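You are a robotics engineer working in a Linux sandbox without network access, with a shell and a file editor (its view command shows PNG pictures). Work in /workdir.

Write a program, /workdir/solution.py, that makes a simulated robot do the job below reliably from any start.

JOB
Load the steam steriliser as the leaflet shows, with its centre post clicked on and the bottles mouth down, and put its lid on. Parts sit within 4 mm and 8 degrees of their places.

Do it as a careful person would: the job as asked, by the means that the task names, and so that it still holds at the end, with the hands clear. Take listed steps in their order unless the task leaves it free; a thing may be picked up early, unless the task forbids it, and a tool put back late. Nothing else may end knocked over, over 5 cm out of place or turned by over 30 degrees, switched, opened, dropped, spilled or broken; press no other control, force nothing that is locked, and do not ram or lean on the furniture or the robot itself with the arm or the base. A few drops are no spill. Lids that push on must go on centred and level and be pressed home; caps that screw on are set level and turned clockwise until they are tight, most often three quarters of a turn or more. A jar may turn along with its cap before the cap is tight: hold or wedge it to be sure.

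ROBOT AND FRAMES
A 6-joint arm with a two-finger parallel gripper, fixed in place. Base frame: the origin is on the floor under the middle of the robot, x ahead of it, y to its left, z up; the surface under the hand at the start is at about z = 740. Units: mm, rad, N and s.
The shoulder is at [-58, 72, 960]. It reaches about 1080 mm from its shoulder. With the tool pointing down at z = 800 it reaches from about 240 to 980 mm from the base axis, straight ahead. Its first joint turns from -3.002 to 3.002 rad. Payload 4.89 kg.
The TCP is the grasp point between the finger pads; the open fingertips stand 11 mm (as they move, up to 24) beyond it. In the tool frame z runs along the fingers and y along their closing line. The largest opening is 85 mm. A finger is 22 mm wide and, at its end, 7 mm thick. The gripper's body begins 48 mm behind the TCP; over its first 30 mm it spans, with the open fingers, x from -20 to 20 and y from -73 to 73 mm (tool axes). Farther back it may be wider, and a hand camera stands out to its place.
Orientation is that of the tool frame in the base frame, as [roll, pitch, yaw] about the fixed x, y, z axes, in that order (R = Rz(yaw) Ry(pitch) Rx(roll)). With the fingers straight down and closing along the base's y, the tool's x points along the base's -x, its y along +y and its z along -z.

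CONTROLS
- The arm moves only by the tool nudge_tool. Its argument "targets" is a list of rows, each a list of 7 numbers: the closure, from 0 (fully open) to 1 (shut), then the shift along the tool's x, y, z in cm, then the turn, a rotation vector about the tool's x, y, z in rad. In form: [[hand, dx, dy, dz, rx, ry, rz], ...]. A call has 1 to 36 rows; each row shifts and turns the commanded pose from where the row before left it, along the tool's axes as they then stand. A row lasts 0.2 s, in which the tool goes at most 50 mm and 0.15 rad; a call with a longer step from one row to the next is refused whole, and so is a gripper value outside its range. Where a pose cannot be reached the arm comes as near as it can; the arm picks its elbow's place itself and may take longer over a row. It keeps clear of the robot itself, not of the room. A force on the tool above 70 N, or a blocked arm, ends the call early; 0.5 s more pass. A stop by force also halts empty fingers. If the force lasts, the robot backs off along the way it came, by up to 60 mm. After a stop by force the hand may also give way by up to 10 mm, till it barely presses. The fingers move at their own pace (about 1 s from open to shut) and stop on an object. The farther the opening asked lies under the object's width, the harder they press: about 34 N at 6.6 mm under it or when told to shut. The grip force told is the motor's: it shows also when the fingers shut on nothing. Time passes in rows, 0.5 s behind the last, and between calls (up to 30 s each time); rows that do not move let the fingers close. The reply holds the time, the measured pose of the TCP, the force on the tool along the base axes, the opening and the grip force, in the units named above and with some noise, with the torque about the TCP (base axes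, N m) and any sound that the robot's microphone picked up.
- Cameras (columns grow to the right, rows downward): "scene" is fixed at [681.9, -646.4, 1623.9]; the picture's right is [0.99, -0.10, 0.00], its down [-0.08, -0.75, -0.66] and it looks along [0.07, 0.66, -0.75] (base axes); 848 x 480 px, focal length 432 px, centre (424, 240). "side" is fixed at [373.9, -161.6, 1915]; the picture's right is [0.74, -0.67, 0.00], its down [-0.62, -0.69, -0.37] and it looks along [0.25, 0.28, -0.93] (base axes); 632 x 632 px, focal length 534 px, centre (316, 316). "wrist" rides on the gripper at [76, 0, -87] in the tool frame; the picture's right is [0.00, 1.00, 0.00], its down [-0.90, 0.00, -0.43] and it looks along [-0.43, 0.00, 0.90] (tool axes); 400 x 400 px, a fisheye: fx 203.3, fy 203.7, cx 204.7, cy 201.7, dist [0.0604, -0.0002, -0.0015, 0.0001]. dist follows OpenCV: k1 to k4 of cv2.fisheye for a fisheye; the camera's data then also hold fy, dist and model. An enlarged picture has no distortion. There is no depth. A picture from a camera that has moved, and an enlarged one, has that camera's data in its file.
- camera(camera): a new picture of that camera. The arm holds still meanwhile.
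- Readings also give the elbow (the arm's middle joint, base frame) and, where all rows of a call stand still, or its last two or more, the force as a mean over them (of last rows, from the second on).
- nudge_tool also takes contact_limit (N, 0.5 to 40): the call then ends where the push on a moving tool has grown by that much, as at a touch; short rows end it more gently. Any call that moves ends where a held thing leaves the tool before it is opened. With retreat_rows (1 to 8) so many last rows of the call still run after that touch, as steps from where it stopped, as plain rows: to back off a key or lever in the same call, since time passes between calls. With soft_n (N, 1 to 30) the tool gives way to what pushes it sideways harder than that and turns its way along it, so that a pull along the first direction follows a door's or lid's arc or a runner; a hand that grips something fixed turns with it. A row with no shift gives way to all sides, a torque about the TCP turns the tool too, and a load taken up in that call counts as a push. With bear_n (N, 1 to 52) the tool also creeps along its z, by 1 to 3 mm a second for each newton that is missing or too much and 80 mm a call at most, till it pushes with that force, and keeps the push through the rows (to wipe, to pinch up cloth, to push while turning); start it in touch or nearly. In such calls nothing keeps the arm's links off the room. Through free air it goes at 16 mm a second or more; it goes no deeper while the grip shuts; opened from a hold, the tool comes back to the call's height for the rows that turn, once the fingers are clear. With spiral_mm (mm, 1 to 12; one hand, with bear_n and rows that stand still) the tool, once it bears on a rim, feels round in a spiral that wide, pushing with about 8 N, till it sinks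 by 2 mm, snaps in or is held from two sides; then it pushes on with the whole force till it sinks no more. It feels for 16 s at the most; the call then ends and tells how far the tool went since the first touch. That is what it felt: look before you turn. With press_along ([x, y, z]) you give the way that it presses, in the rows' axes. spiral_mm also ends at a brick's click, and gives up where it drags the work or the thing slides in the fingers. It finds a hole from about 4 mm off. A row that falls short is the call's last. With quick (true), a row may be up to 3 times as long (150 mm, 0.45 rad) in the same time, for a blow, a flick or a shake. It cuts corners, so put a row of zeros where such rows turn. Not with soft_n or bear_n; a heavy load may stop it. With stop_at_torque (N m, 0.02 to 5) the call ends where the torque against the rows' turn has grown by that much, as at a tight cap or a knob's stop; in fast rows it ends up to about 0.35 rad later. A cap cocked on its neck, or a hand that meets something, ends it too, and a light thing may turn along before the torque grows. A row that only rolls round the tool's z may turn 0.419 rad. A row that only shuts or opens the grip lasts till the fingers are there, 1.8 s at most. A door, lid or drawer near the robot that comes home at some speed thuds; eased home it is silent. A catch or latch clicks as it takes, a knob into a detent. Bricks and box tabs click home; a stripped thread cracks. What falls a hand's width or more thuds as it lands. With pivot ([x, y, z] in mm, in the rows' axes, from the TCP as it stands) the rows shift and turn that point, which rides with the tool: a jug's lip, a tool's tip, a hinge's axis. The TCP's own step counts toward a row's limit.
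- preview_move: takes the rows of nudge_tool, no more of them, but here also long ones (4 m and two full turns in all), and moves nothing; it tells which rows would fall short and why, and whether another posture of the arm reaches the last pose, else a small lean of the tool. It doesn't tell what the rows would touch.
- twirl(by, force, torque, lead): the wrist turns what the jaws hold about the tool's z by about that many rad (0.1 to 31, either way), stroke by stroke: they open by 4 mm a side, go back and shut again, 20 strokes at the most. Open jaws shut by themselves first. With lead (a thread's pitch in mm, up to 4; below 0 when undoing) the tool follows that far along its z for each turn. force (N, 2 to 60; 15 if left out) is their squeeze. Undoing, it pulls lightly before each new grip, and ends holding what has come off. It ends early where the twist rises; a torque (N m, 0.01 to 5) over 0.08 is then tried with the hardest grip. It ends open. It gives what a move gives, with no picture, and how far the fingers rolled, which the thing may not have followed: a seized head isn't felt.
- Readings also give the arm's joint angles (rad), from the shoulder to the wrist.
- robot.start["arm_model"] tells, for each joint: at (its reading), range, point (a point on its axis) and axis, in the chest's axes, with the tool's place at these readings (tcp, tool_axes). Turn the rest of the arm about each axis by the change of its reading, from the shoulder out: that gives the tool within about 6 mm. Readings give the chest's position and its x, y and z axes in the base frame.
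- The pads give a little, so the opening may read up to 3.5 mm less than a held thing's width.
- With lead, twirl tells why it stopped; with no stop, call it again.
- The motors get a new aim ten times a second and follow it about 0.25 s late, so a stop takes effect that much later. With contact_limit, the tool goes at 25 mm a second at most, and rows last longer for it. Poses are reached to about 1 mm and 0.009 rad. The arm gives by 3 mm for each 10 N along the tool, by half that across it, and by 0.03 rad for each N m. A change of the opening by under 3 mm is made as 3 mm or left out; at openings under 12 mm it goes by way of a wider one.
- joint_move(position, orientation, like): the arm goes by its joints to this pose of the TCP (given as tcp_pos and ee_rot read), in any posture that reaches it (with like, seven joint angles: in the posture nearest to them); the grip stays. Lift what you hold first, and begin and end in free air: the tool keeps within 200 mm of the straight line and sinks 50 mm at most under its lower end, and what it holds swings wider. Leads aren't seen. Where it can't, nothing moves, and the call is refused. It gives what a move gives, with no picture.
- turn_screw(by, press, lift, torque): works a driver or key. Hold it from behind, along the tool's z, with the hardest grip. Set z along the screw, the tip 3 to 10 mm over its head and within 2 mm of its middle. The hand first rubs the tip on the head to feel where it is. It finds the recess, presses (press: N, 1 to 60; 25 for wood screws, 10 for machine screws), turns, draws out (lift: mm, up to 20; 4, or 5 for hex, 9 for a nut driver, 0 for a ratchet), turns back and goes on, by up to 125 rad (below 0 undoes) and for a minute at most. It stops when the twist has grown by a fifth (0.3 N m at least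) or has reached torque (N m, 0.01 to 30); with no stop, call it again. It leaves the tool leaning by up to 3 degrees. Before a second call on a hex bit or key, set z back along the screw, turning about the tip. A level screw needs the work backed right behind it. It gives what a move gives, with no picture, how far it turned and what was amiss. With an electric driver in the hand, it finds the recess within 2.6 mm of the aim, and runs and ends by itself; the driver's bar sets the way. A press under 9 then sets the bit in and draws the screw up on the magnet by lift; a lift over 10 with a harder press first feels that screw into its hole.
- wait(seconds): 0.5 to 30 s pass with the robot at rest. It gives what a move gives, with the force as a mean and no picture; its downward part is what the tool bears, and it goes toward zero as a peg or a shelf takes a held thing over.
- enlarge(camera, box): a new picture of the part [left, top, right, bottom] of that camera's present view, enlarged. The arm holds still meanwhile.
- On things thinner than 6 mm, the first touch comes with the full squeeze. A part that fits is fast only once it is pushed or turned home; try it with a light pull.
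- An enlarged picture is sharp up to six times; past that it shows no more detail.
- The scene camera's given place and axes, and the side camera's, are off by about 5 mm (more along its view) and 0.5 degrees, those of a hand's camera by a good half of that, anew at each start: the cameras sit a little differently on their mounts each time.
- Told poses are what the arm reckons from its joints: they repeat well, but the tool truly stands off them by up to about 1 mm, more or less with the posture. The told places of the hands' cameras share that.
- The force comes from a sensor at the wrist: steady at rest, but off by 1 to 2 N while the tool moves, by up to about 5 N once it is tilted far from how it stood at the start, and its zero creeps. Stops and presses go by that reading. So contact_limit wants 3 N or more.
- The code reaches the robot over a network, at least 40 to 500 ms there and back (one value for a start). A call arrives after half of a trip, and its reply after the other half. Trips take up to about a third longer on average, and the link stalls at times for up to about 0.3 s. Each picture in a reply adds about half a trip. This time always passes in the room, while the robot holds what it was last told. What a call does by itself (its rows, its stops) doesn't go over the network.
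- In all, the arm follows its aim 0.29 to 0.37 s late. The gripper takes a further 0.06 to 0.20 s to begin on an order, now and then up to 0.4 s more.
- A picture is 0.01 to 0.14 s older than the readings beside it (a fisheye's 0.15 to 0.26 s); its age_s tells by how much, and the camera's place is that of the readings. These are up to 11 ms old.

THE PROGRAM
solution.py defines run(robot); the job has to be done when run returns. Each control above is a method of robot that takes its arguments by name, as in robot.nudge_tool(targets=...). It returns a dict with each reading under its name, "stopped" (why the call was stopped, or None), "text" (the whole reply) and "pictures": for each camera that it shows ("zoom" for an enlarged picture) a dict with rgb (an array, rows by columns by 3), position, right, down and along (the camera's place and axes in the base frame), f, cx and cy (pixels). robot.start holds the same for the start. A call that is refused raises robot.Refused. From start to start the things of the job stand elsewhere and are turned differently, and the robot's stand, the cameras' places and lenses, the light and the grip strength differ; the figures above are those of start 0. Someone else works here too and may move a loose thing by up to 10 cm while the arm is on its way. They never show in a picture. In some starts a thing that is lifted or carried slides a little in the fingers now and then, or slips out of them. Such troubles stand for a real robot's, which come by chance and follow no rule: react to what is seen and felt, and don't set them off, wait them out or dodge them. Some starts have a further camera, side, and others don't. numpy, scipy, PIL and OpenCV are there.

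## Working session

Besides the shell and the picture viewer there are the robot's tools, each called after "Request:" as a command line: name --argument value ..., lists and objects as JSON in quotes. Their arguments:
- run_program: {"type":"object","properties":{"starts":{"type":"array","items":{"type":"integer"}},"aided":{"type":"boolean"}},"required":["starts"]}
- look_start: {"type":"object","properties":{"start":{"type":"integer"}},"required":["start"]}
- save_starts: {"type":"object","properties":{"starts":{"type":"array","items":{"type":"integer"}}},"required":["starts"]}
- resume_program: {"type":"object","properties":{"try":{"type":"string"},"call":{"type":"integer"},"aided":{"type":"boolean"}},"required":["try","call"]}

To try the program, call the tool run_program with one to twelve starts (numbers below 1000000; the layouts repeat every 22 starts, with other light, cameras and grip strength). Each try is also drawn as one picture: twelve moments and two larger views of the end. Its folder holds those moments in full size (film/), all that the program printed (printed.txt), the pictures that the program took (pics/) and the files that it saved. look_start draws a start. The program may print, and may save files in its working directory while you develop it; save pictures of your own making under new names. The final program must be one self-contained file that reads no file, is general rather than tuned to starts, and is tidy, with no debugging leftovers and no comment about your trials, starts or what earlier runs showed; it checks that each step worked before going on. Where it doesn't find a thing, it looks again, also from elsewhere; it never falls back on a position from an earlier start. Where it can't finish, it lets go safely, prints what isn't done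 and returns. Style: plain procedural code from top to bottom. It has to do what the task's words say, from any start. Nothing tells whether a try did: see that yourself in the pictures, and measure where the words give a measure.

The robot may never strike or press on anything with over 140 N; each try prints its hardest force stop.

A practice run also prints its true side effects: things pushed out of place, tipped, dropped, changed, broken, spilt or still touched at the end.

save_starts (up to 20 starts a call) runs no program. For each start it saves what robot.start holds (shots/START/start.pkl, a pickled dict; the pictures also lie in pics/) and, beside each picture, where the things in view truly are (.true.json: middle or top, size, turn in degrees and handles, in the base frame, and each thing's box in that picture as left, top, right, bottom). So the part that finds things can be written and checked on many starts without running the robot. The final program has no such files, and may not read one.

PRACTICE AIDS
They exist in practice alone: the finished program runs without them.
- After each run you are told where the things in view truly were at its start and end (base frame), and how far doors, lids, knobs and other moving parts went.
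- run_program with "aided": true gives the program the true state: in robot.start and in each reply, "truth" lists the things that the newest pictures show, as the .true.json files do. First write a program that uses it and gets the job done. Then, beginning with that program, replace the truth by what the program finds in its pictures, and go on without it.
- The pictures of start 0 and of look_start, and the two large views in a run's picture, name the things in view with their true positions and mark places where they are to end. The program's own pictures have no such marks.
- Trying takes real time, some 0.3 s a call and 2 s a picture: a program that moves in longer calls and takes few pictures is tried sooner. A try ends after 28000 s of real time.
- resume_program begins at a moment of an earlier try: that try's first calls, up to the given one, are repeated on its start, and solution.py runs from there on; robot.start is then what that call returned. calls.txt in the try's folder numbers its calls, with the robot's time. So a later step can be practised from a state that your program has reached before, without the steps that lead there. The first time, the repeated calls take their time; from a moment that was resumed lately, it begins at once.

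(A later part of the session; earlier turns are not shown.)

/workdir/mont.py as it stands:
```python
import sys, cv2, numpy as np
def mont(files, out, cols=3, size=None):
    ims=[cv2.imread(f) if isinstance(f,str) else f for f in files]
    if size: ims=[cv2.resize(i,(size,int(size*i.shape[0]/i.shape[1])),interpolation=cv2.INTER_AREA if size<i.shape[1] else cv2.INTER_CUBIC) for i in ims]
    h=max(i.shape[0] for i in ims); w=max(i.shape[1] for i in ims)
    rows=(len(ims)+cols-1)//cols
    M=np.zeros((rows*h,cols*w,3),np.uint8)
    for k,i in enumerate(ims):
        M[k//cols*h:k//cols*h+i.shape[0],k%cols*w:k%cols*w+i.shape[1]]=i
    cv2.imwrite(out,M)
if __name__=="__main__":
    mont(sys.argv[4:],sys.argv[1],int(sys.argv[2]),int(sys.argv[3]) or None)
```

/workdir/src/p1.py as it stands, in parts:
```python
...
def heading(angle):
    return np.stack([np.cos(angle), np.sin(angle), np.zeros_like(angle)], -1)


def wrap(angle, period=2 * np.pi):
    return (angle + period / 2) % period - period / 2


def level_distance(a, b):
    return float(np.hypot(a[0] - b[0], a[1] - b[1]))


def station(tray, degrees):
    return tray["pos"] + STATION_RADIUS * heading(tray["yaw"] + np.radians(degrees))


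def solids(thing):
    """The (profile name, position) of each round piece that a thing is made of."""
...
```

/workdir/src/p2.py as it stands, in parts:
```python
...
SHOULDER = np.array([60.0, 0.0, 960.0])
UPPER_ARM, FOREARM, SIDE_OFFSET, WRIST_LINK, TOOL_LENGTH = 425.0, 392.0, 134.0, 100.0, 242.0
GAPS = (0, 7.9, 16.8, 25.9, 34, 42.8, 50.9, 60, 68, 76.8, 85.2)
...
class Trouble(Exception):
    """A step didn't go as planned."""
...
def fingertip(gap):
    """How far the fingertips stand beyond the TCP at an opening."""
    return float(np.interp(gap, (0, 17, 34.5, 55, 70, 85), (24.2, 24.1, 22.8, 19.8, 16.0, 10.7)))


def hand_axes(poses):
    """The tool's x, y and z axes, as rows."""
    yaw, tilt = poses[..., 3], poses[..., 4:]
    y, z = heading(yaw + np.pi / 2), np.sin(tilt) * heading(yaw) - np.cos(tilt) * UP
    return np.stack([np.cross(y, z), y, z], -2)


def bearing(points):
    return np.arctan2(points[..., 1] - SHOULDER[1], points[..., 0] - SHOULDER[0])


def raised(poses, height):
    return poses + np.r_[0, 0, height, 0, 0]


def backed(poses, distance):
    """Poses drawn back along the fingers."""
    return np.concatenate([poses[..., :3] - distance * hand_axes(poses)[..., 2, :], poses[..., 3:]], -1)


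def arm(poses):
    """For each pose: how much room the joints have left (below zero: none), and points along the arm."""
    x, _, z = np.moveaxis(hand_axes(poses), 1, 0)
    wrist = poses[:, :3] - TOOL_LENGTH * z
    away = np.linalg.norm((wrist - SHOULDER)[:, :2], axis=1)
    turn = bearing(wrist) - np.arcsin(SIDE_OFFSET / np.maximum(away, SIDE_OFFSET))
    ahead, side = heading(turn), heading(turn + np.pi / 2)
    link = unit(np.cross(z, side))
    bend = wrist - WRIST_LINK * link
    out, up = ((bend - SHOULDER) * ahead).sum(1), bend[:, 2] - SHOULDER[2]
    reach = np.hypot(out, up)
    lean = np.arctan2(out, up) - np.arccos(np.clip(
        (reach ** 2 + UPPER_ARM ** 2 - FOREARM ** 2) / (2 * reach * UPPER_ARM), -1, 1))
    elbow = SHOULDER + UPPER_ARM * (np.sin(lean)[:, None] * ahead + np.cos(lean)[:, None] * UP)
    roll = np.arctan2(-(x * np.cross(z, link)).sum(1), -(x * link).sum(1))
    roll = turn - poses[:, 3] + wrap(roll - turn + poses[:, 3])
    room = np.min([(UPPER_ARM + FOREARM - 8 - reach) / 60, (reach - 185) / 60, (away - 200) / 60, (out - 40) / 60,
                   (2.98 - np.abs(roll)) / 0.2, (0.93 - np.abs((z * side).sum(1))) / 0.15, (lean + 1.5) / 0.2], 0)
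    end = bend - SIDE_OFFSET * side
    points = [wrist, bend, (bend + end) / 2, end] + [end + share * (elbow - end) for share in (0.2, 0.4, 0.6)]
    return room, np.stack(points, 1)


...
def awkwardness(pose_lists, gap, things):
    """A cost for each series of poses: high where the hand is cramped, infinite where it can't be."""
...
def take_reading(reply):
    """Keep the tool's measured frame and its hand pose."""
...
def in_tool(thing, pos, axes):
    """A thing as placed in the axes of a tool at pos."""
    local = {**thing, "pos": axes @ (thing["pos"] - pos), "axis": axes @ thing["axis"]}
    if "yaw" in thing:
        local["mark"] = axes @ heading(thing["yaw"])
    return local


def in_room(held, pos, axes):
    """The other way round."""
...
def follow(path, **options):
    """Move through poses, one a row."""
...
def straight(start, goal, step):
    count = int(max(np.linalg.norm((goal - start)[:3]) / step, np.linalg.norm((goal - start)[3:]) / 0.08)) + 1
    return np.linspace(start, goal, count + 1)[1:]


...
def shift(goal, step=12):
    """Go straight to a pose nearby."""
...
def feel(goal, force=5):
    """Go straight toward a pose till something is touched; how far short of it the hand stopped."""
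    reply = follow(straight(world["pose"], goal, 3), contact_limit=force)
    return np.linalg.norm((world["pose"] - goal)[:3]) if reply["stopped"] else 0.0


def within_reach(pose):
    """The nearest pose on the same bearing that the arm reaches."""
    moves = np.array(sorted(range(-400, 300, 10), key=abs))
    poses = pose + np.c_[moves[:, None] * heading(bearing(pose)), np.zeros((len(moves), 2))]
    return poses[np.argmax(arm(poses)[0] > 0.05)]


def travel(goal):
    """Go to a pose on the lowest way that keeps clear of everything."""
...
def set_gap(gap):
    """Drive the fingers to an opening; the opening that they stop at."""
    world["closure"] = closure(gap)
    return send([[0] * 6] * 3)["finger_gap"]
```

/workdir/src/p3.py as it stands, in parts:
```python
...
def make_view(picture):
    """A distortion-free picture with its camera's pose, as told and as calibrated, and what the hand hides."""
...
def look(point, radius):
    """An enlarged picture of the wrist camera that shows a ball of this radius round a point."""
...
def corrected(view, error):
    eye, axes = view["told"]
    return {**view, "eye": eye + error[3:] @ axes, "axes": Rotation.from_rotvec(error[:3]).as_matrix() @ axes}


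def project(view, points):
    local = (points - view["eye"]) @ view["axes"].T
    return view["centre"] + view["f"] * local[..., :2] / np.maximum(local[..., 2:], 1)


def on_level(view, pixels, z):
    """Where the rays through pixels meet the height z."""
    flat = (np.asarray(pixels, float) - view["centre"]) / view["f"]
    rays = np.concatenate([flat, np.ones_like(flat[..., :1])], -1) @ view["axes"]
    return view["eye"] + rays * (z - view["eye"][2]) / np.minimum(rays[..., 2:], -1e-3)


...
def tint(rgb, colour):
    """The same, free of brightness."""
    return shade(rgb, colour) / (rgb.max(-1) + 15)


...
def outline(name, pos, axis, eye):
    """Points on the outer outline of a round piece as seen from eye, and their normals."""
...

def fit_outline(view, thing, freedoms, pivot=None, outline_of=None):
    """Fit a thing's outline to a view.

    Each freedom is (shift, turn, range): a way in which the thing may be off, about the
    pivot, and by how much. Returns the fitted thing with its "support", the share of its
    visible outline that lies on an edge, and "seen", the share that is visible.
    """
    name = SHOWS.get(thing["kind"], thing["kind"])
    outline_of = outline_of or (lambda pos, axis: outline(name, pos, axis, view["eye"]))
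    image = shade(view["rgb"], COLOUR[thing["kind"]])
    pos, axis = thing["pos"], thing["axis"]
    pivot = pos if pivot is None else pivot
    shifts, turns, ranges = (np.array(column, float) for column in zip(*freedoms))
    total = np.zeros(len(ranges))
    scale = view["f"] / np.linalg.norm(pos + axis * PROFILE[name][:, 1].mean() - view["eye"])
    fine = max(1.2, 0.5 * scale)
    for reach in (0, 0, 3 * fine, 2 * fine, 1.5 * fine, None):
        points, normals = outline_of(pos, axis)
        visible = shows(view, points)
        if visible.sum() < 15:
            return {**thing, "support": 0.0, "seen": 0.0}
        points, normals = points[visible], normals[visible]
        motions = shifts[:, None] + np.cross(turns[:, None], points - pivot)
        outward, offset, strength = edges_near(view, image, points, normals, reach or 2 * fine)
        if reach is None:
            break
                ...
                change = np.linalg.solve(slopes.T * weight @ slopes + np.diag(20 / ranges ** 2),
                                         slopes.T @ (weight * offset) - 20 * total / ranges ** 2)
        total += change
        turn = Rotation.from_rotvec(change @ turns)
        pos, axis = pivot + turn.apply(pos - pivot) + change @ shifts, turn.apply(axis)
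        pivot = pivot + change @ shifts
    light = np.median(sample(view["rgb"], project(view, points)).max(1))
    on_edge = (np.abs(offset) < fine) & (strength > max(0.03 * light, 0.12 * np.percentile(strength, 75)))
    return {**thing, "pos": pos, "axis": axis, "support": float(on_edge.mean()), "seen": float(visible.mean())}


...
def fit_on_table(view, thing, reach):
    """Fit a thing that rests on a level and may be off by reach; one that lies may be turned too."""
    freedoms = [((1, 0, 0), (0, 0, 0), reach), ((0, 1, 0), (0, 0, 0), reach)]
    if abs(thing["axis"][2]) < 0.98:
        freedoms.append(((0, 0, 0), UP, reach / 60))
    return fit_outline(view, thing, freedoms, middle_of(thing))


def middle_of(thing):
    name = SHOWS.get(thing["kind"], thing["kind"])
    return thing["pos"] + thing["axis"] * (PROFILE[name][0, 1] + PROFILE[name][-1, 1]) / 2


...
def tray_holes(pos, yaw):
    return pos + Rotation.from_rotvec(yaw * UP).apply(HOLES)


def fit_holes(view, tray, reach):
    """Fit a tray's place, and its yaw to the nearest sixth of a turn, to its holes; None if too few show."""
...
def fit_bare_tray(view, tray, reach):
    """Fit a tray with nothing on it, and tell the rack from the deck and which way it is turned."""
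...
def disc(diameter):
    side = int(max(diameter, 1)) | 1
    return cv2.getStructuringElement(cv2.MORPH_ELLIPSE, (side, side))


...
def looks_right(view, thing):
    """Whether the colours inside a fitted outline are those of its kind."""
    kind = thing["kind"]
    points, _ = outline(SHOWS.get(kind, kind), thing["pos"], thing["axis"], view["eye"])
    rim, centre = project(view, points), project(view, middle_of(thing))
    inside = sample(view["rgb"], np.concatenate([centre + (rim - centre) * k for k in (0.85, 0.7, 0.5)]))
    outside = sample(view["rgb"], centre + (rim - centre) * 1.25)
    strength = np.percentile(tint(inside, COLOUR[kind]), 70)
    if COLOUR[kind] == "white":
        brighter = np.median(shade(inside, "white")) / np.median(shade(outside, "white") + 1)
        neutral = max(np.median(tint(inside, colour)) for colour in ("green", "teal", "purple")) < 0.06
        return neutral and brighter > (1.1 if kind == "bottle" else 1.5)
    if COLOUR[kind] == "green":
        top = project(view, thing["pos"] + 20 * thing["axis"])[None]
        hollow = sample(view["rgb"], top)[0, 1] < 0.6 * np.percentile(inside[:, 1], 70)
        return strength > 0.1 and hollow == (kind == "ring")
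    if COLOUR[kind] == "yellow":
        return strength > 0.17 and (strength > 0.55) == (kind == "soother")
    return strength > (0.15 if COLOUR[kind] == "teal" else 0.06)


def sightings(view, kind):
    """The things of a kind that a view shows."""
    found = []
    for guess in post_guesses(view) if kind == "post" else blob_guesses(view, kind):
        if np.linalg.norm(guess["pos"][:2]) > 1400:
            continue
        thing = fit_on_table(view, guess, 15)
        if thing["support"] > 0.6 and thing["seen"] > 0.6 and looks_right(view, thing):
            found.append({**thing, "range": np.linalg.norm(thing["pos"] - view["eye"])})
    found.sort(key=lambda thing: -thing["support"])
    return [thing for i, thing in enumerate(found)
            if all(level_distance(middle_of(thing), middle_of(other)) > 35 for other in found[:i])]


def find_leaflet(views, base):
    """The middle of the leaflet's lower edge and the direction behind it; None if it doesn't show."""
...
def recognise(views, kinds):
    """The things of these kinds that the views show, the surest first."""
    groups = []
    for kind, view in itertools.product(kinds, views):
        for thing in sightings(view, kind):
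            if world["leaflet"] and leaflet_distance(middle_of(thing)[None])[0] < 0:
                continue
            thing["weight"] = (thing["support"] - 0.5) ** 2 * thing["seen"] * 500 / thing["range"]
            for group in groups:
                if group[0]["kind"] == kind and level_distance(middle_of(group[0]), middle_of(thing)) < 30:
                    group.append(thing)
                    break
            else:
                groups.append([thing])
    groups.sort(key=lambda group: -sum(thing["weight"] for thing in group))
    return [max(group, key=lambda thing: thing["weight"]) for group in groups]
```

```bash
cd /workdir && python3 - <<'E'
s=open('/workdir/src/p3.py').read()
s=s.replace('''return strength > 0.17 and (strength > 0.55) == (kind == "soother")''','''return strength > 0.14 and (strength > 0.34) == (kind == "soother")''')
s=s.replace('''            found.append({**thing, "range": np.linalg.norm(thing["pos"] - view["eye"])})''','''            found.append({**thing, "view": view})''')
s=s.replace('''* thing["seen"] * 500 / thing["range"]''','''* thing["seen"] * 500 / np.linalg.norm(thing["pos"] - view["eye"])''')
s=s.replace('''    return {**thing, "pos": pos, "axis": axis, "support": float(on_edge.mean()), "seen": float(visible.mean())}''','''    return {**thing, "pos": pos, "axis": axis, "support": float(on_edge.mean()), "seen": float(visible.mean())}''')
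s=s.replace('''def fit_outline(view, thing, freedoms, pivot=None, outline_of=None):''','''def fit_outline(view, thing, freedoms, pivot):''')
s=s.replace('''    outline_of = outline_of or (lambda pos, axis: outline(name, pos, axis, view["eye"]))
''','')
s=s.replace('''    pivot = pos if pivot is None else pivot
''','')
s=s.replace('points, normals = outline_of(pos, axis)','points, normals = outline(name, pos, axis, view["eye"])')
open('/workdir/src/p3.py','w').write(s)
E
cat > src/p4.py <<'E'


# ---------------------------------------------------------------- the map of the table

# Rings of wide pictures: distance from the robot, tilt of the hand, bearings about the base in degrees
SURVEYS = (((370, 0.0, (-25, 15, 55)), (520, 0.0, (50, 20, -10, -35)), (680, 0.3, (-38, -15, 8, 31, 54))),
           ((600, 0.15, (68, 42, 18, -3, -25, -48)), (440, 0.0, (-40, -5, 35, 72))),
           ((700, 0.45, (-50, -27, -4, 20, 43, 66)), (330, 0.0, (80, 35, -5, -45))))
SURVEY_HEIGHT = 1230.0


def known(kind):
    return next(thing for thing in world["things"] if thing["kind"] == kind)


def others(thing):
    return [other for other in world["things"] if other is not thing]


def rough_bearing():
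    """The direction in which the scene camera shows the teal trays."""
    for attempt in range(3):
        picture = world["robot"].camera(camera="scene")["pictures"]["scene"]
        view = {"eye": np.array(picture["position"]), "f": picture["f"], "centre": np.array([picture["cx"], picture["cy"]]),
                "axes": np.array([picture["right"], picture["down"], picture["along"]])}
        rgb = cv2.blur(picture["rgb"].astype(np.float32), (3, 3))
        teal = (tint(rgb, "teal") > 0.2) & (np.abs(rgb[..., 1] - rgb[..., 2]) < 0.22 * rgb.max(2))
        places = on_level(view, np.argwhere(cv2.erode(teal.astype(np.uint8), disc(7)))[:, ::-1], TABLE + 10)
        places = places[(np.linalg.norm(places - SHOULDER, axis=1) < 1000) & (places[:, 0] > -100)]
        if len(places) > 100:
            return np.percentile(bearing(places), (5, 95)).mean()
        travel(np.r_[SHOULDER[:2] + 330 * heading(0.8 * attempt)[:2], SURVEY_HEIGHT, 0.8 * attempt, 0])
    return bearing(world["pose"])


def wide_view():
    return make_view(world["robot"].enlarge(camera="wrist", box=[100, 70, 310, 280])["pictures"]["zoom"])


def survey(rings, middle):
    views = []
    for distance, tilt, angles in rings:
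        for angle in middle + np.radians(angles):
            travel(np.r_[SHOULDER[:2] + distance * heading(angle)[:2], SURVEY_HEIGHT, angle, tilt])
            views.append(wide_view())
            keep("survey", views[-1])  #dev
    return views


def add_things(views, kind, count):
    """Put things of a kind that the views show on the map, till it has so many."""
    for thing in recognise(views, [kind]):
        apart = all(level_distance(middle_of(thing), middle_of(other)) > max(30, PROFILE[other["kind"]][:, 0].max())
                    for other in world["things"])
        if apart and number_of(kind) < count:
            world["things"].append(thing)


def number_of(kind):
    return sum(thing["kind"] == kind for thing in world["things"])


def map_table():
    """Find the leaflet and all the parts. Both trays count as racks until they are seen from close by."""
    wanted = {**COUNT, "rack": 2, "deck": 0}
    middle, views = rough_bearing(), []
    for rings in SURVEYS:
        views += survey(rings, middle)
        world["things"] = []
        add_things(views, "base", 1)
        if world["things"]:
            middle = bearing(known("base")["pos"])
            world["leaflet"] = find_leaflet(views, known("base"))
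        for kind, count in wanted.items():
            if number_of(kind) < count:
                add_things(views, kind, count)
        missing = [kind for kind, count in wanted.items() if number_of(kind) < count]
        log("missing", missing, world["leaflet"])  #dev
        if not missing and world["leaflet"]:
            return
    if "base" in missing or "rack" in missing:
        raise Trouble("the base or a tray can't be found")


def viewpoint(point, height, turn=0.0):
    """A pose about so high over a point, with the yaw about so far off its bearing."""
    turns = np.linspace(-2.6, 2.6, 27)
    poses = np.array([within_reach(np.r_[point[:2], point[2] + height + more, bearing(point) + yaw, 0])
                      for more in (0, 50, 100, 160) for yaw in turns])
    cost = awkwardness([poses], world["reply"]["finger_gap"], world["things"])
    return poses[np.argmin(10 * cost + np.abs(poses[:, 3] - bearing(point) - turn) + poses[:, 2] / 60)]


def inspect_tray(tray):
    """Tell from close by which tray this is, where exactly, and how it is turned."""
    for height, turn in ((130, 0.0), (180, 1.5), (110, -1.5)):
        travel(viewpoint(tray["pos"], height, turn))
        view = look(tray["pos"], 125)
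        found = fit_bare_tray(view, tray, 25)
        keep("tray", view, found)  #dev
        if found:
            tray.update(found)
            return
    raise Trouble("a tray isn't where it was")


def calibrate(tray):
    """Find how the wrist camera sits on its mount, from a tray's holes as seen from all sides."""
    shots = []
    for height, turn in ((200, -0.8), (100, -2.3), (90, 0.0), (110, 2.3), (220, 1.2)):
        travel(viewpoint(tray["pos"], height, turn))
        view = look(tray["pos"], 115)
        found = fit_holes(view, tray, 12)
        if found:
            shots.append((view, *found["holes"]))
    if len(shots) < 4:
        raise Trouble("the tray's holes don't show")

    def misfit(values):
        holes = tray_holes(np.r_[values[6:8], TABLE], values[8])
        errors = [project(corrected(view, values[:6]), holes[index]) - pixels for view, index, pixels in shots]
        return np.r_[np.concatenate(errors).ravel(), values[:3] / 0.02, values[3:6] / 10]

    fit = least_squares(misfit, np.r_[world["mount error"], tray["pos"][:2], tray["yaw"]], loss="soft_l1", f_scale=0.5)
    log("calibration", fit.x.round(4), np.median(np.abs(fit.fun)).round(2), [len(s[1]) for s in shots])  #dev
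    if np.percentile(np.abs(fit.fun), 85) > 1.0:
        raise Trouble("the pictures of the tray don't agree")
    world["mount error"] = fit.x[:6]
    for thing in world["things"]:
        if "yaw" not in thing:
            thing.update(fit_on_table(corrected(thing["view"], fit.x[:6]), thing, 10))
    tray.update(pos=np.r_[fit.x[6:8], TABLE], yaw=fit.x[8])


def find_again(thing):
    """Look for a thing that isn't where the map has it, first round that place and then all over the table."""
    kind, place = thing["kind"], thing["pos"]
    world["things"] = others(thing)
    sought = "rack" if kind == "deck" else kind
    count, views = number_of(sought) + 1, []
    for stage in range(2 + len(SURVEYS)):
        if stage < 2:
            top = middle_of(thing)
            pose = viewpoint(top - 60 * heading(bearing(top)), 300, 1.2 * stage)
            travel(np.r_[pose[:2], max(pose[2], TABLE + 330), pose[3:]] if arm(raised(pose, 40)[None])[0] > 0 else pose)
            views.append(look(top, 210))
            keep("search", views[-1])  #dev
        else:
            views += survey(SURVEYS[stage - 2], bearing(place if kind == "base" else known("base")["pos"]))
        add_things(views, sought, count)
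        if number_of(sought) == count:
            if sought == "rack":
                inspect_tray(world["things"][-1])
            log("found again", kind, place.round(), world["things"][-1]["pos"].round())  #dev
            return
    raise Trouble(f"the {kind} can't be found")


# ---------------------------------------------------------------- choosing grips

# How high on a standing part the fingertips grip, how wide it is there, and how hard it is squeezed
GRIP = {"rack": (8, 19.4, 20), "deck": (8.5, 26, 20), "lid": (185.5, 33.2, 20), "post": (60, 22, 20),
        "cover": (8, 53.4, 7), "bottle": (72, 53.6, 7), "teat": (4, 29.2, 5), "ring": (2.5, 53, 7),
        "cup": (8, 35.3, 6), "soother": (13.5, 23, 7)}
# What a part goes on, how high on it, and from how much higher it is lowered
SEAT = {"rack": ("base", 44, 35), "post": ("rack", 4, 38), "cover": ("rack", 4, 26), "bottle": ("rack", 4, 58),
        "deck": ("rack", 117.5, 55), "teat": ("deck", 20, 26), "ring": ("deck", 4, 65), "cup": ("deck", 4, 30),
        "soother": ("deck", 4, 24), "lid": ("base", 54, 185)}
APPROACH = 65.0


def grip_pose(thing, yaw, tilt):
    """The pose in which the pads lie on both sides of a thing's axis."""
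    height, width, _ = GRIP[thing["kind"]]
    corner = FINGER_HALF_WIDTH * abs(np.sin(tilt))
    if thing["axis"][2] > 0.9:
        across, depth = 5.5 * np.clip(tilt / 0.4, -1, 1), 3.0
        anchor = thing["pos"] + thing["axis"] * (height + corner - across * np.sin(tilt) + depth * np.cos(tilt))
    else:
        anchor = thing["pos"] + thing["axis"] * (height + 8)
        across, depth = 0.0, (anchor[2] - TABLE - 3 - corner) / np.cos(tilt)
    pose = np.r_[anchor, yaw, tilt]
    pose[:3] -= [across, 0, fingertip(width) - depth] @ hand_axes(pose)
    return pose


def seat_of(kind, angle):
    carrier, height, _ = SEAT[kind]
    return (known(carrier)["pos"] if angle is None else station(known(carrier), angle)) + height * UP


def seating_pose(held, seat, yaw):
    """The pose that stands the held thing upright on a seat."""
    pose = np.r_[seat, yaw, np.arctan2(-held["axis"][0], -held["axis"][2])]
    pose[:3] -= held["pos"] @ hand_axes(pose)
    return pose


def best_seating(held, seat, things):
    """The roomiest way to set the held thing on a seat: cost and pose."""
    kind, ahead = held["kind"], bearing(seat)
    yaws = ahead + np.radians(np.arange(-195, 196, 7.5))
    if kind == "deck":
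        turn = known("rack")["yaw"] - in_room(held, seat, hand_axes(seating_pose(held, seat, 0.0)))["yaw"]
        yaws = ahead + wrap(turn - ahead, 2 * np.pi / 3) + np.arange(-1, 2) * 2 * np.pi / 3
    poses = np.array([seating_pose(held, seat, yaw) for yaw in yaws])
    stops = [poses, raised(poses, 20), raised(poses, SEAT[kind][2]), backed(poses, 30), backed(poses, APPROACH)]
    cost = awkwardness(stops, GRIP[kind][1] + 10, things) + 0.05 * np.abs(yaws - ahead)
    return cost.min(), poses[cost.argmin()]


def best_grip(thing, seat):
    """The grip that is roomiest both on the table and at the seat: cost and pose."""
    ahead, rest = bearing(thing["pos"]), others(thing)
    if thing["axis"][2] > 0.9:
        yaws = ahead + np.radians(np.arange(-195, 196, 15))
        choices = [(tilt, yaws) for size in (0, 0.15, 0.3, 0.45, 0.6, 0.75, 0.9, 1.05, 1.2) for tilt in {size, -size}]
    else:
        along = ahead + wrap(np.arctan2(*thing["axis"][1::-1]) - ahead) + np.pi * np.arange(-2, 3)
        choices = [(side * lean, along[(side + 1) // 2::2]) for lean in (0.75, 0.6, 0.45, 0.3, 0.15, 0) for side in (-1, 1)]
    best = (np.inf, None)
    for tilt, yaws in choices:
        lean_cost = 3 * abs(tilt) if thing["axis"][2] > 0.9 else 0.75 - abs(tilt)
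        if lean_cost >= best[0]:
            break
        poses = np.array([grip_pose(thing, yaw, tilt) for yaw in yaws])
        stops = [poses, backed(poses, 30), backed(poses, APPROACH), raised(poses, 30)]
        cost = awkwardness(stops, GRIP[thing["kind"]][1] + 16, world["things"]) + lean_cost + 0.05 * np.abs(yaws - ahead)
        pose = poses[cost.argmin()]
        if cost.min() < best[0]:
            total = cost.min() + best_seating(in_tool(thing, pose[:3], hand_axes(pose)), seat, rest)[0]
            if total < best[0]:
                best = (total, pose)
    return best


# ---------------------------------------------------------------- picking up and setting down

def size_of(thing):
    profile = PROFILE[SHOWS.get(thing["kind"], thing["kind"])]
    return np.hypot(profile[:, 0].max(), np.ptp(profile[:, 1]) / 2)


def sight(thing, reach):
    """A thing fitted to a fresh picture; None if it isn't within reach of its place."""
    view = look(middle_of(thing), size_of(thing) + 2 * reach + 5)
    if "yaw" in thing:
        found = fit_holes(view, thing, reach)
        keep("sight", view, found)  #dev
        return found
    found = fit_on_table(view, thing, reach)
    keep("sight", view, found)  #dev
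    log("  sight", thing["kind"], (found["pos"] - thing["pos"]).round(1), round(found["support"], 2), round(found["seen"], 2))  #dev
    return found if found["support"] > 0.55 and found["seen"] > 0.3 else None


def pick_up(thing, pose):
    kind = thing["kind"]
    _, width, squeeze = GRIP[kind]
    set_gap(width + 16)
    travel(backed(pose, APPROACH))
    found = sight(thing, 8)
    if not found:
        follow(straight(world["pose"], raised(world["pose"], 20), 10))
        find_again(thing)
        raise Trouble(f"the {kind} had been moved")
    turn = wrap(np.arctan2(*found["axis"][1::-1]) - np.arctan2(*thing["axis"][1::-1])) if thing["axis"][2] < 0.9 else 0
    thing.update(found)
    check(thing)  #dev
    pose = grip_pose(thing, pose[3] + turn, pose[4])
    shift(backed(pose, APPROACH - 15))
    if feel(pose) > 1.5:
        shift(backed(pose, APPROACH))
        raise Trouble(f"the fingers met something beside the {kind}")
    shift(pose)
    gap = set_gap(max(width - squeeze, 0))
    log("  gripped", kind, gap, world["reply"]["finger_force"], world["reply"]["force"])  #dev
    if not width - 5.5 < gap < width + 3 or world["reply"]["finger_force"] < 3:
        set_gap(width + 16)
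        shift(backed(pose, APPROACH))
        raise Trouble(f"the fingers missed the {kind}")
    world["held"], world["things"] = in_tool(thing, *world["tool"]), others(thing)
    shift(raised(pose, 30), 6)


def check_grip(view=None):
    """Fit the held thing to a picture, since it may have slid in the fingers."""
    pos, axes = world["tool"]
    thing = in_room(world["held"], pos, axes)
    view = view or look(middle_of(thing), size_of(thing) + 12)
    pads = pos + axes[2] * (fingertip(world["reply"]["finger_gap"]) - 8)
    still = np.zeros(3)
    near = fit_outline(view, thing, [(axes[0], still, 2.5), (axes[1], still, 2.5)], pads)
    free = fit_outline(view, thing, [(axes[0], still, 6), (axes[2], still, 8), (still, axes[1], 0.2), (axes[1], still, 1)], pads)
    keep("held", view, near)  #dev
    for f in (near, free): log("  held", thing["kind"], (axes @ (f["pos"] - thing["pos"])).round(1), np.cross(thing["axis"], f["axis"]) @ axes[1] // 0.001, round(f["support"], 2), round(f["seen"], 2))  #dev
    check(thing)  #dev


def check_carrier(kind):
    """Fit the tray that the held thing goes on; all that is on it moves along."""
    tray = known(SEAT[kind][0])
    if "yaw" in tray and kind != "deck":
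        view = look(tray["pos"], 110)
        found = fit_holes(view, tray, 8)
        keep("carrier", view, found)  #dev
        if found:
            log("  carrier", (found["pos"] - tray["pos"]).round(1), round(found["yaw"] - tray["yaw"], 3), len(found["holes"][0]))  #dev
            tray.update(found)


def set_down(angle):
    kind = world["held"]["kind"]
    _, pose = best_seating(world["held"], seat_of(kind, angle), world["things"])
    log("  seating", round(_, 1), pose.round(2))  #dev
    check_grip()
    travel(raised(pose, SEAT[kind][2]))
    shift(raised(pose, SEAT[kind][2]))
    check_grip()
    check_carrier(kind)
    pose = seating_pose(world["held"], seat_of(kind, angle), pose[3])
    shift(raised(pose, SEAT[kind][2] - 6))
    short = feel(raised(pose, -6)) - 6
    log("  short", round(short, 1), world["reply"]["force"], world["reply"]["moment"])  #dev
    if kind in ("post", "lid"):
        for _ in range(8):
            reply = follow([raised(world["pose"], -2.0)] * 2)
            log("   press", (world["pose"] - pose).round(2), reply["text"].replace("\n", "; ")[60:330])  #dev
            if reply["force"][2] > 30:
                break
        follow([raised(world["pose"], reply["force"][2] / 3)] * 2)
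    thing = in_room(world["held"], *world["tool"])
    set_gap(GRIP[kind][1] + 10)
    thing.update(axis=UP, placed=True)
    world["things"].append(thing)
    world["held"] = None
    shift(backed(world["pose"], APPROACH), 8)
    found = sight(thing, 5)
    if found:
        thing.update(found)
    log("  placed", kind, (thing["pos"] - seat_of(kind, angle)).round(1))  #dev
    check(thing)  #dev


def inspect_base():
    base = known("base")
    travel(viewpoint(base["pos"] + 76 * heading(bearing(base["pos"])), 260))
    found = sight(base, 8)
    if found:
        base.update(found)
    check(base)  #dev


def load(kind, angle):
    for attempt in range(4):
        try:
            if SEAT[kind][0] == "base":
                inspect_base()
            loose = [thing for thing in world["things"] if thing["kind"] == kind and "placed" not in thing]
            plans = [(*best_grip(thing, seat_of(kind, angle)), thing) for thing in loose]
            cost, pose, thing = min(plans, key=lambda plan: plan[0])
            log(kind, angle, "cost", round(cost, 1), pose is not None and pose.round(2), world["reply"]["t"])  #dev
            if pose is None:
                raise Trouble(f"no grip fits the {kind}")
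            pick_up(thing, pose)
            set_down(angle)
            return
        except Trouble as trouble:
            print(trouble)
            if world["held"]:
                raise
    raise Trouble(f"the {kind} isn't loaded")


STEPS = ([("rack", None), ("post", None)] + [("cover", angle) for angle in STATIONS["rack"]["mound"]]
         + [("bottle", angle) for angle in STATIONS["rack"]["peg"]] + [("deck", None)]
         + [(kind, angle) for kind in ("teat", "ring") for angle in STATIONS["deck"]["plinth"]]
         + [("cup", angle) for angle in STATIONS["deck"]["boss"]]
         + [("soother", angle) for angle in STATIONS["deck"]["socket"]] + [("lid", None)])


def run(robot):
    lens = robot.start["pictures"]["wrist"]
    world.update({"robot": robot, "lens": lens, "closure": 0.0, "held": None, "things": [], "leaflet": None,
                  "mount error": np.zeros(6)})
    take_reading(robot.start)
    pos, axes = world["tool"]
    world["mount"] = axes @ (lens["position"] - pos), np.array([lens["right"], lens["down"], lens["along"]]) @ axes.T
    try:
        map_table()
        for tray in [thing for thing in world["things"] if thing["kind"] == "rack"]:
            inspect_tray(tray)
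        calibrate(known("rack"))
        for kind, angle in STEPS:
            load(kind, angle)
        travel(raised(world["pose"], 60))
    except Trouble as trouble:
        print("Not done:", trouble)
E
cat > src/dev_tail.py <<'E'


import pickle, traceback, time
KEPT = []
TRUTH = {}
def log(*a): print(*a)
def keep(tag, view, thing=None):
    v = {**view, "rgb": cv2.imencode(".png", view["rgb"].round().astype(np.uint8))[1]}
    strip = lambda t: t and {k: x for k, x in t.items() if k != "view"}
    KEPT.append({"tag": tag, "view": v, "thing": strip(thing), "t": world["reply"]["t"], "tool": world["tool"], "gap": world["reply"]["finger_gap"],
                 "held": strip(world["held"]), "things": [strip(t) for t in world["things"]], "truth": TRUTH.get("now"), "leaflet": world["leaflet"], "step": TRUTH.get("step")})
def check(thing):
    t = TRUTH.get("now")
    if not t: return
    c = thing["pos"] + thing["axis"] * max(PROFILE[n][:, 1].max() for n, _ in solids({**thing, **({"yaw": 0} if thing["kind"] in STATIONS else {})})) / 2
    m = [x for x in t if x["name"].split()[-1] == thing["kind"]]
    if m:
        x = min(m, key=lambda x: np.linalg.norm(np.array(x["centre"]) - c))
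        print("  truth-err", thing["kind"], (c - x["centre"]).round(1), x.get("size"))
class Spy:
    def __init__(self, robot): self.r, self.start, self.Refused = robot, robot.start, robot.Refused
    def __getattr__(self, name):
        def call(**k):
            out = getattr(self.r, name)(**k)
            if "pictures" in out and out["pictures"] and "truth" in out:
                t = out["truth"]; TRUTH["now"] = t["things"] if isinstance(t, dict) else t
            return out
        return call
_run = run
def run(robot):
    np.set_printoptions(suppress=True, linewidth=200)
    try:
        _run(Spy(robot))
    except Exception:
        traceback.print_exc(file=__import__("sys").stdout)
    finally:
        print("cpu", round(time.process_time()), "t", world["reply"]["t"])
        pickle.dump(KEPT, open("kept.pkl", "wb"))
E
cat > build.py <<'E'
import sys
s=''.join(open(f'/workdir/src/p{i}.py').read() for i in (1,2,3,4))
if 'final' in sys.argv:
    s=''.join(l for l in s.splitlines(True) if not l.rstrip().endswith('#dev'))
else:
    s+=open('/workdir/src/dev_tail.py').read()
open('/workdir/solution.py','w').write(s); compile(s,'solution.py','exec'); print(len(s.splitlines()),'lines')
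E
python3 build.py
cat > t10.py <<'E'
# offline: plan costs on the saved surveys
exec(open('solution.py').read())
import json,sys
np.set_printoptions(suppress=True, linewidth=200)
def oldview(l):
    world['tool']=(np.array(l[3]),Rotation.from_euler('xyz',l[4]).as_matrix().T); world['reply']={'finger_gap':85}
    return make_view(l[2])
for s in (1,3,7):
    world.update({'mount error':np.zeros(6),'leaflet':None,'things':[],'held':None})
    L=pickle.load(open(f'runs/007_start{s}/log.pkl','rb')); V=[oldview(l) for l in L[:8]]
    add_things(V,'base',1); world['leaflet']=find_leaflet(V,known('base'))
    for k,c in {**COUNT,'rack':2,'deck':0}.items():
        if number_of(k)<c: add_things(V,k,c)
    tr=sorted([t for t in world['things'] if t['kind']=='rack'],key=lambda t:-bearing(t['pos'])); tr[0]['yaw']=0.3; tr[1].update(kind='deck',yaw=1.0)
    pickle.dump(([{k:v for k,v in t.items() if k!='view'} for t in world['things']],world['leaflet']),open(f'tmp/map{s}.pkl','wb'))
    out=[]
    for kind,angle in STEPS:
        t0=time.time()
        loose = [thing for thing in world["things"] if thing["kind"] == kind and "placed" not in thing]
        plans = [(*best_grip(thing, seat_of(kind, angle)), thing) for thing in loose]
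        cost, pose, thing = min(plans, key=lambda plan: plan[0])
        if pose is None: out.append(f'{kind} NONE')
        else:
            c2,p2=best_seating(in_tool(thing,pose[:3],hand_axes(pose)),seat_of(kind,angle),others(thing))
            out.append(f'{kind} {cost-c2:.1f}+{c2:.1f} t{pose[4]:.2f} y{pose[3]-bearing(pose):.1f}/{p2[3]-bearing(p2):.1f} {time.time()-t0:.0f}s')
        thing.update(pos=seat_of(kind,angle),axis=UP,placed=True)
        if kind=='deck': thing['yaw']=known('rack')['yaw']
    print(s,'; '.join(out))
E
python3 t10.py
```

```text
1265 lines
1 rack 0.5+0.0 t-0.15 y0.3/0.0 0s; post 0.4+0.0 t-0.45 y-1.3/-0.5 1s; cover 0.4+0.1 t0.15 y0.0/-2.5 1s; cover 0.4+0.0 t0.15 y0.0/-0.4 1s; cover 0.6+0.1 t0.15 y2.1/1.8 0s; bottle 0.0+0.0 t0.00 y0.0/-0.7 0s; bottle 0.0+0.0 t0.00 y0.0/0.0 0s; bottle 0.0+0.0 t0.00 y0.0/0.0 0s; deck 0.0+0.0 t0.00 y0.0/1.0 0s; teat 0.0+0.0 t0.00 y0.0/0.0 0s; teat 0.0+0.0 t0.00 y0.0/0.0 0s; teat 0.0+0.0 t0.00 y-0.5/0.0 0s; ring 0.0+0.1 t0.00 y0.0/-1.3 1s; ring 0.3+0.0 t0.00 y0.0/0.5 0s; ring 0.4+0.0 t0.15 y-0.0/-0.0 0s; cup 0.0+0.0 t0.00 y0.0/0.0 0s; soother 0.1+0.0 t0.00 y0.0/0.0 0s; soother 0.1+0.0 t0.00 y0.5/0.0 0s; lid 2.5+0.0 t0.75 y0.0/0.0 1s
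3 rack 0.0+0.0 t0.00 y0.0/0.0 0s; post 0.6+0.1 t-0.30 y-0.2/0.0 0s; cover 0.5+0.1 t0.15 y0.0/-2.6 1s; cover 0.4+0.0 t0.15 y0.0/-0.5 1s; cover 0.5+0.1 t0.15 y-0.5/1.7 0s; bottle 0.0+0.0 t0.00 y0.0/0.7 0s; bottle 0.0+0.0 t0.00 y0.0/0.0 0s; bottle 0.0+0.0 t0.00 y0.0/0.0 0s; deck 0.0+0.0 t0.00 y0.0/1.0 0s; teat 0.0+0.0 t0.00 y0.0/0.0 0s; teat 0.0+0.0 t0.00 y0.0/0.0 0s; teat 0.0+0.0 t0.00 y0.0/0.0 0s; ring 0.0+0.1 t0.00 y0.0/1.3 1s; ring 0.1+0.0 t0.00 y0.0/0.4 0s; ring 0.5+0.0 t-0.15 y-1.0/-0.1 0s; cup 0.0+0.0 t0.00 y0.0/0.0 0s; soother 0.6+0.0 t0.15 y-2.9/0.0 1s; soother 0.9+0.0 t0.30 y0.0/-0.0 0s; lid 3.0+0.0 t0.90 y0.0/0.0 1s
7 rack 0.0+0.0 t0.00 y0.0/0.0 0s; post NONE; cover 0.4+0.1 t0.15 y0.0/-2.9 1s; cover 0.4+0.0 t0.15 y0.0/-0.8 1s; cover 0.4+0.1 t0.15 y0.0/1.4 0s; bottle 0.0+0.0 t0.00 y0.0/0.4 0s; bottle 0.0+0.0 t0.00 y0.0/0.0 0s; bottle 0.0+0.0 t0.00 y0.0/0.0 0s; deck 0.0+0.1 t0.00 y0.0/1.0 0s; teat 0.0+0.0 t0.00 y0.0/0.0 0s; teat 0.0+0.0 t0.00 y0.0/0.0 0s; teat 0.0+0.0 t0.00 y0.0/0.0 0s; ring 0.0+0.1 t0.00 y0.0/1.0 1s; ring 0.0+0.0 t0.00 y0.0/0.1 0s; ring 1.0+0.0 t0.00 y-0.5/-0.5 0s; cup 0.5+0.0 t-0.15 y0.0/0.0 0s; soother 0.5+0.0 t0.15 y0.0/0.0 1s; soother 0.9+0.0 t0.30 y0.3/0.1 0s; lid 3.8+0.0 t1.05 y0.0/0.0 1s
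```

Request:
run_program --starts '[1,3]' --aided true

```text
start 1: the program ran to its end; ended at 15 s after 6 calls; force stops 0; side effects: none; picture: runs/008_start1/film.png
truly, at the start (base frame, mm): steriliser base middle [596.0, 89.0, 772.0], turned -43.0 degrees; bottle rack middle [337.0, 186.0, 763.0], turned 49.0 degrees; teat deck middle [675.0, -176.0, 756.0], turned 135.0 degrees; steriliser lid middle [1087.0, 35.0, 845.0], turned 98.0 degrees; washed bottle middle [526.0, 389.0, 793.0], turned 134.0 degrees; washed cover middle [236.0, 422.0, 764.0], turned -24.0 degrees; washed teat middle [462.0, -9.0, 758.0], turned 150.0 degrees; washed ring middle [851.0, -152.0, 750.0], turned 40.0 degrees; washed bottle middle [537.0, 501.0, 793.0], turned -167.0 degrees; washed cover middle [202.0, 317.0, 764.0], turned -83.0 degrees; washed teat middle [502.0, 224.0, 758.0], turned 113.0 degrees; washed ring middle [909.0, -266.0, 750.0], turned 174.0 degrees; washed bottle middle [406.0, 508.0, 793.0], turned -117.0 degrees; washed cover middle [410.0, 362.0, 764.0], turned -76.0 degrees; washed teat middle [804.0, -55.0, 758.0], turned -25.0 degrees; washed ring middle [803.0, 118.0, 750.0], turned 4.0 degrees
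truly, at the end (base frame, mm): steriliser base middle [596.0, 89.0, 772.0], turned -43.0 degrees; bottle rack middle [337.0, 186.0, 763.0], turned 49.0 degrees; teat deck middle [675.0, -176.0, 756.0], turned 135.0 degrees; steriliser lid middle [1087.0, 35.0, 845.0], turned 98.0 degrees; washed bottle middle [526.0, 389.0, 793.0], turned 134.0 degrees; washed cover middle [236.0, 422.0, 764.0], turned -24.0 degrees; washed teat middle [462.0, -9.0, 758.0], turned 150.0 degrees; washed ring middle [851.0, -152.0, 750.0], turned 40.0 degrees; washed bottle middle [537.0, 501.0, 793.0], turned -167.0 degrees; washed cover middle [202.0, 317.0, 764.0], turned -83.0 degrees; washed teat middle [502.0, 224.0, 758.0], turned 113.0 degrees; washed ring middle [909.0, -266.0, 750.0], turned 174.0 degrees; washed bottle middle [406.0, 508.0, 793.0], turned -117.0 degrees; washed cover middle [410.0, 362.0, 764.0], turned -76.0 degrees; washed teat middle [804.0, -55.0, 758.0], turned -25.0 degrees; washed ring middle [803.0, 118.0, 750.0], turned 4.0 degrees
short: [ 229.6  328.5 1228.8    1.1   -0. ] [ 213.75  336.54 1230.      1.14    0.  ] t: 15.2; tcp_pos: [229.6, 328.5, 1228.8]; ee_rot: [-3.133, -0.003, -2.046]; force: [0.9, -1.0, -0.3]; moment: [0.14, 0.11, 0.0]; finger_gap: 85.2; finger_force: 0.0; joint angles: [0.73, -0.316, 0.0, 1.611, 1.295, 1.581, -0.365]; elbow: [-43.1, -83.2, 1364.1]; out of reach, approached as far as the arm can: row 10 (row 10: the arm would meet the robot's body; short by 12.0 mm and 0.035 rad); joints allow a turn about the tool's z of: [3.316, -2.618]; chest position: [-0.0, -0.1, 960.0]; chest axes: [[1.0, 0.0, 0.0], [0.0, 1.0, 0.0], [0.0, 0.0, 1.0]]
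Not done: the hand fell short
cpu 1 t 15.2

start 3: the program ran to its end; ended at 13 s after 6 calls; force stops 0; side effects: none; picture: runs/008_start3/film.png
truly, at the start (base frame, mm): steriliser base middle [665.0, 170.0, 772.0], turned -45.0 degrees; bottle rack middle [352.0, 264.0, 763.0], turned -113.0 degrees; teat deck middle [794.0, -91.0, 756.0], turned -38.0 degrees; steriliser lid middle [1094.0, -8.0, 845.0], turned -20.0 degrees; washed bottle middle [518.0, 402.0, 793.0], turned 108.0 degrees; washed cover middle [385.0, 499.0, 764.0], turned 41.0 degrees; washed teat middle [618.0, 4.0, 758.0], turned 179.0 degrees; washed ring middle [871.0, -289.0, 750.0], turned 86.0 degrees; washed bottle middle [584.0, 465.0, 793.0], turned -175.0 degrees; washed cover middle [582.0, 325.0, 764.0], turned -143.0 degrees; washed teat middle [491.0, 111.0, 758.0], turned -46.0 degrees; washed ring middle [858.0, 70.0, 750.0], turned -161.0 degrees; washed bottle middle [459.0, 626.0, 793.0], turned -120.0 degrees; washed cover middle [306.0, 555.0, 764.0], turned -24.0 degrees; washed teat middle [534.0, -16.0, 758.0], turned -36.0 degrees; washed ring middle [858.0, 205.0, 750.0], turned 139.0 degrees
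truly, at the end (base frame, mm): steriliser base middle [665.0, 170.0, 772.0], turned -45.0 degrees; bottle rack middle [352.0, 264.0, 763.0], turned -113.0 degrees; teat deck middle [794.0, -91.0, 756.0], turned -38.0 degrees; steriliser lid middle [1094.0, -8.0, 845.0], turned -20.0 degrees; washed bottle middle [518.0, 402.0, 793.0], turned 108.0 degrees; washed cover middle [385.0, 499.0, 764.0], turned 41.0 degrees; washed teat middle [618.0, 4.0, 758.0], turned 179.0 degrees; washed ring middle [871.0, -289.0, 750.0], turned 86.0 degrees; washed bottle middle [584.0, 465.0, 793.0], turned -175.0 degrees; washed cover middle [582.0, 325.0, 764.0], turned -143.0 degrees; washed teat middle [491.0, 111.0, 758.0], turned -46.0 degrees; washed ring middle [858.0, 70.0, 750.0], turned -161.0 degrees; washed bottle middle [459.0, 626.0, 793.0], turned -120.0 degrees; washed cover middle [306.0, 555.0, 764.0], turned -24.0 degrees; washed teat middle [534.0, -16.0, 758.0], turned -36.0 degrees; washed ring middle [858.0, 205.0, 750.0], turned 139.0 degrees
short: [ 226.1   330.8  1231.1     1.11   -0.  ] [  20.23  367.86 1230.      1.68    0.  ] t: 12.3; tcp_pos: [226.1, 330.8, 1231.1]; ee_rot: [3.141, -0.002, -2.035]; force: [1.0, -0.3, 0.5]; moment: [0.06, 0.13, -0.02]; finger_gap: 85.2; finger_force: 0.0; joint angles: [0.735, -0.314, 0.0, 1.602, 1.286, 1.573, -0.372]; elbow: [-42.1, -82.9, 1364.0]; out of reach, approached as far as the arm can: row 3 (row 3: the arm would meet the robot's body; short by 7.0 mm and 0.017 rad); joints allow a turn about the tool's z of: [3.316, -2.618]; chest position: [-0.1, -0.1, 960.0]; chest axes: [[1.0, 0.0, 0.0], [0.0, 1.0, 0.0], [0.0, 0.0, 1.0]]
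Not done: the hand fell short
cpu 1 t 12.3
```

```bash
cd /workdir && cat > t11.py <<'E'
import pickle, numpy as np, cv2
ims=[]
for s in (0,1,3,7,13,20):
    st=pickle.load(open(f'shots/{s}/start.pkl','rb'))
    for c in ('scene',):
        p=st['pictures'][c]; im=p['rgb'].copy(); A=np.array([p['right'],p['down'],p['along']])
        for z in range(800,1500,50):
            l=A@(np.array([-82,-171,z])-p['position']); u=(int(p['cx']+p['f']*l[0]/l[2]),int(p['cy']+p['f']*l[1]/l[2])); cv2.circle(im,u,3,(255,0,0),-1)
        ims.append(cv2.resize(im,(560,int(560*im.shape[0]/im.shape[1])))[...,::-1])
from mont import mont
mont(ims,'tmp/s.png',3)
E
python3 t11.py
```

```text
(no output)
```

View /workdir/tmp/s.png

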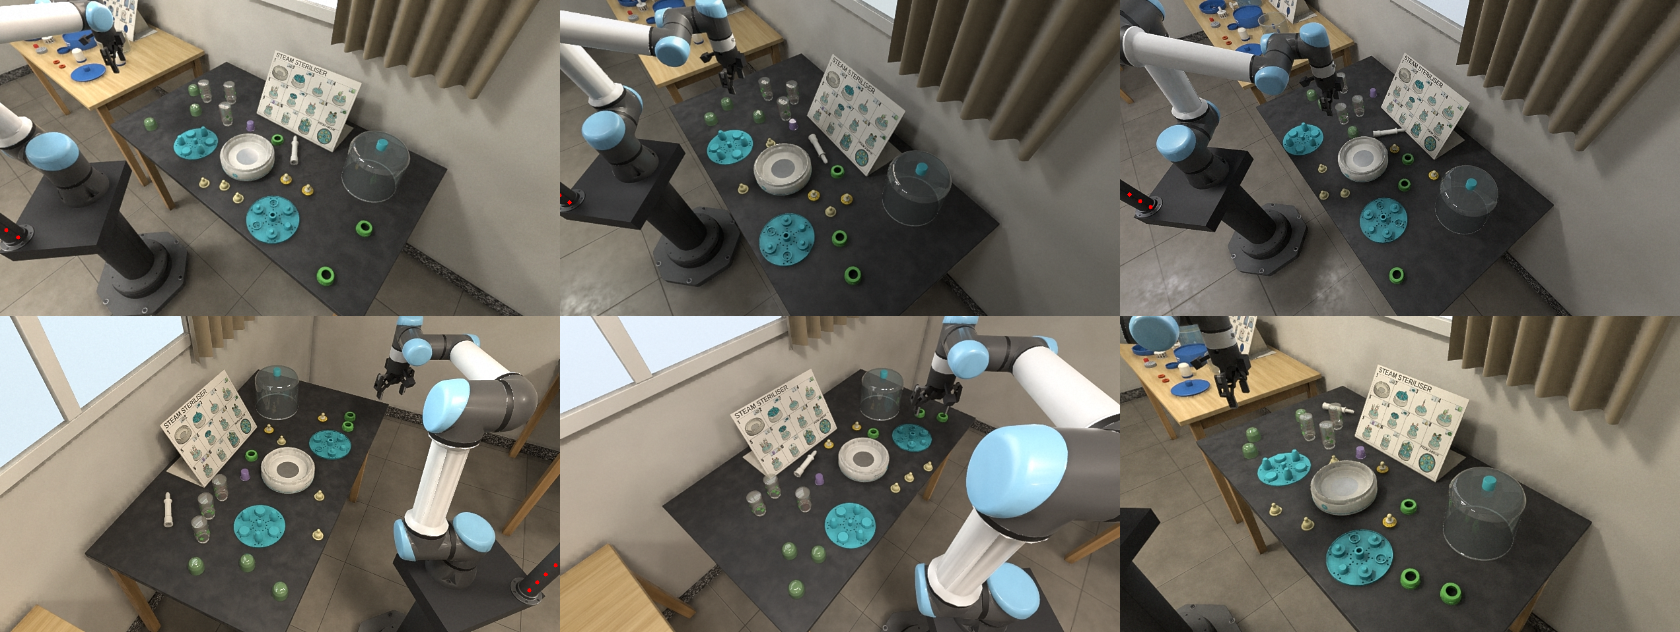

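```bash
cd /workdir && python3 - <<'E'
s=open('src/p2.py').read()
s=s.replace('''    room = np.min([(UPPER_ARM''','''    from_mast = np.min([np.linalg.norm((elbow + offset * side)[:, :2] - MAST, axis=1) for offset in (-10, 65, 140)], 0)
    room = np.min([(UPPER_ARM''').replace("(lean + 1.5) / 0.2], 0)","(from_mast - 104) / 25], 0)")
s=s.replace('''UPPER_ARM, FOREARM,''','''MAST = np.array([-82.0, -171.0])  # on the robot's stand, behind the elbow
UPPER_ARM, FOREARM,''',1)
s=s.replace("(reach - 185) / 60","(reach - 165) / 40")
open('src/p2.py','w').write(s)
s=open('src/p4.py').read()
s=s.replace("((370, 0.0, (-25, 15, 55)), (520, 0.0, (50, 20, -10, -35))","((430, -0.15, (-25, 15, 55)), (540, 0.0, (50, 20, -10, -35))")
s=s.replace("(440, 0.0, (-40, -5, 35, 72))","(460, -0.05, (-40, -5, 35, 72))").replace("(330, 0.0, (80, 35, -5, -45))","(430, -0.3, (80, 35, -5, -45))")
s=s.replace("travel(np.r_[SHOULDER[:2] + distance * heading(angle)[:2], SURVEY_HEIGHT, angle, tilt])","travel(within_reach(np.r_[SHOULDER[:2] + distance * heading(angle)[:2], SURVEY_HEIGHT, angle, tilt]))")
s=s.replace("SHOULDER[:2] + 330 * heading(0.8 * attempt)[:2], SURVEY_HEIGHT, 0.8 * attempt, 0","SHOULDER[:2] + 450 * heading(1.0 - attempt)[:2], SURVEY_HEIGHT, 1.0 - attempt, 0")
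open('src/p4.py','w').write(s)
E
python3 build.py; python3 - <<'E'
exec(open('/workdir/solution.py').read())
np.set_printoptions(suppress=True, linewidth=200,precision=1)
for z in (775,850,950,1050,1230):
  for tilt in (0,-0.3,0.3):
    print(z,tilt,[int(level_distance(within_reach(np.r_[SHOULDER[:2]+200*heading(b)[:2],z,b,tilt]),SHOULDER)) for b in np.radians([-30,0,30,50,70,90,110])], int(level_distance(within_reach(np.r_[1100,0,z,0,tilt]),SHOULDER)))
E
```

```text
1267 lines
775 0 [290, 290, 290, 290, 289, 290, 290] 910
775 -0.3 [210, 210, 210, 210, 210, 210, 210] 830
775 0.3 [370, 370, 370, 370, 369, 370, 370] 980
850 0 [250, 250, 250, 250, 300, 300, 320] 900
850 -0.3 [200, 200, 200, 210, 239, 240, 270] 820
850 0.3 [350, 350, 350, 350, 350, 350, 350] 970
950 0 [210, 210, 210, 210, 210, 210, 210] 880
950 -0.3 [200, 200, 200, 200, 150, 310, 150] 800
950 0.3 [280, 280, 280, 280, 280, 420, 280] 960
1050 0 [210, 210, 210, 210, 210, 410, 210] 840
1050 -0.3 [200, 200, 200, 200, 150, 340, 150] 760
1050 0.3 [280, 280, 280, 280, 280, 280, 280] 920
1230 0 [210, 210, 210, 210, 390, 400, 450] 730
1230 -0.3 [200, 200, 200, 190, 309, 320, 370] 640
1230 0.3 [280, 280, 280, 280, 280, 480, 200] 830
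```

```bash
cd /workdir && sed -i 's|(from_mast - 104) / 25\], 0)|(from_mast - 104) / 25,\n                   (lean + 0.5) / 0.1], 0)|' src/p2.py && python3 build.py
```

```text
1268 lines
```

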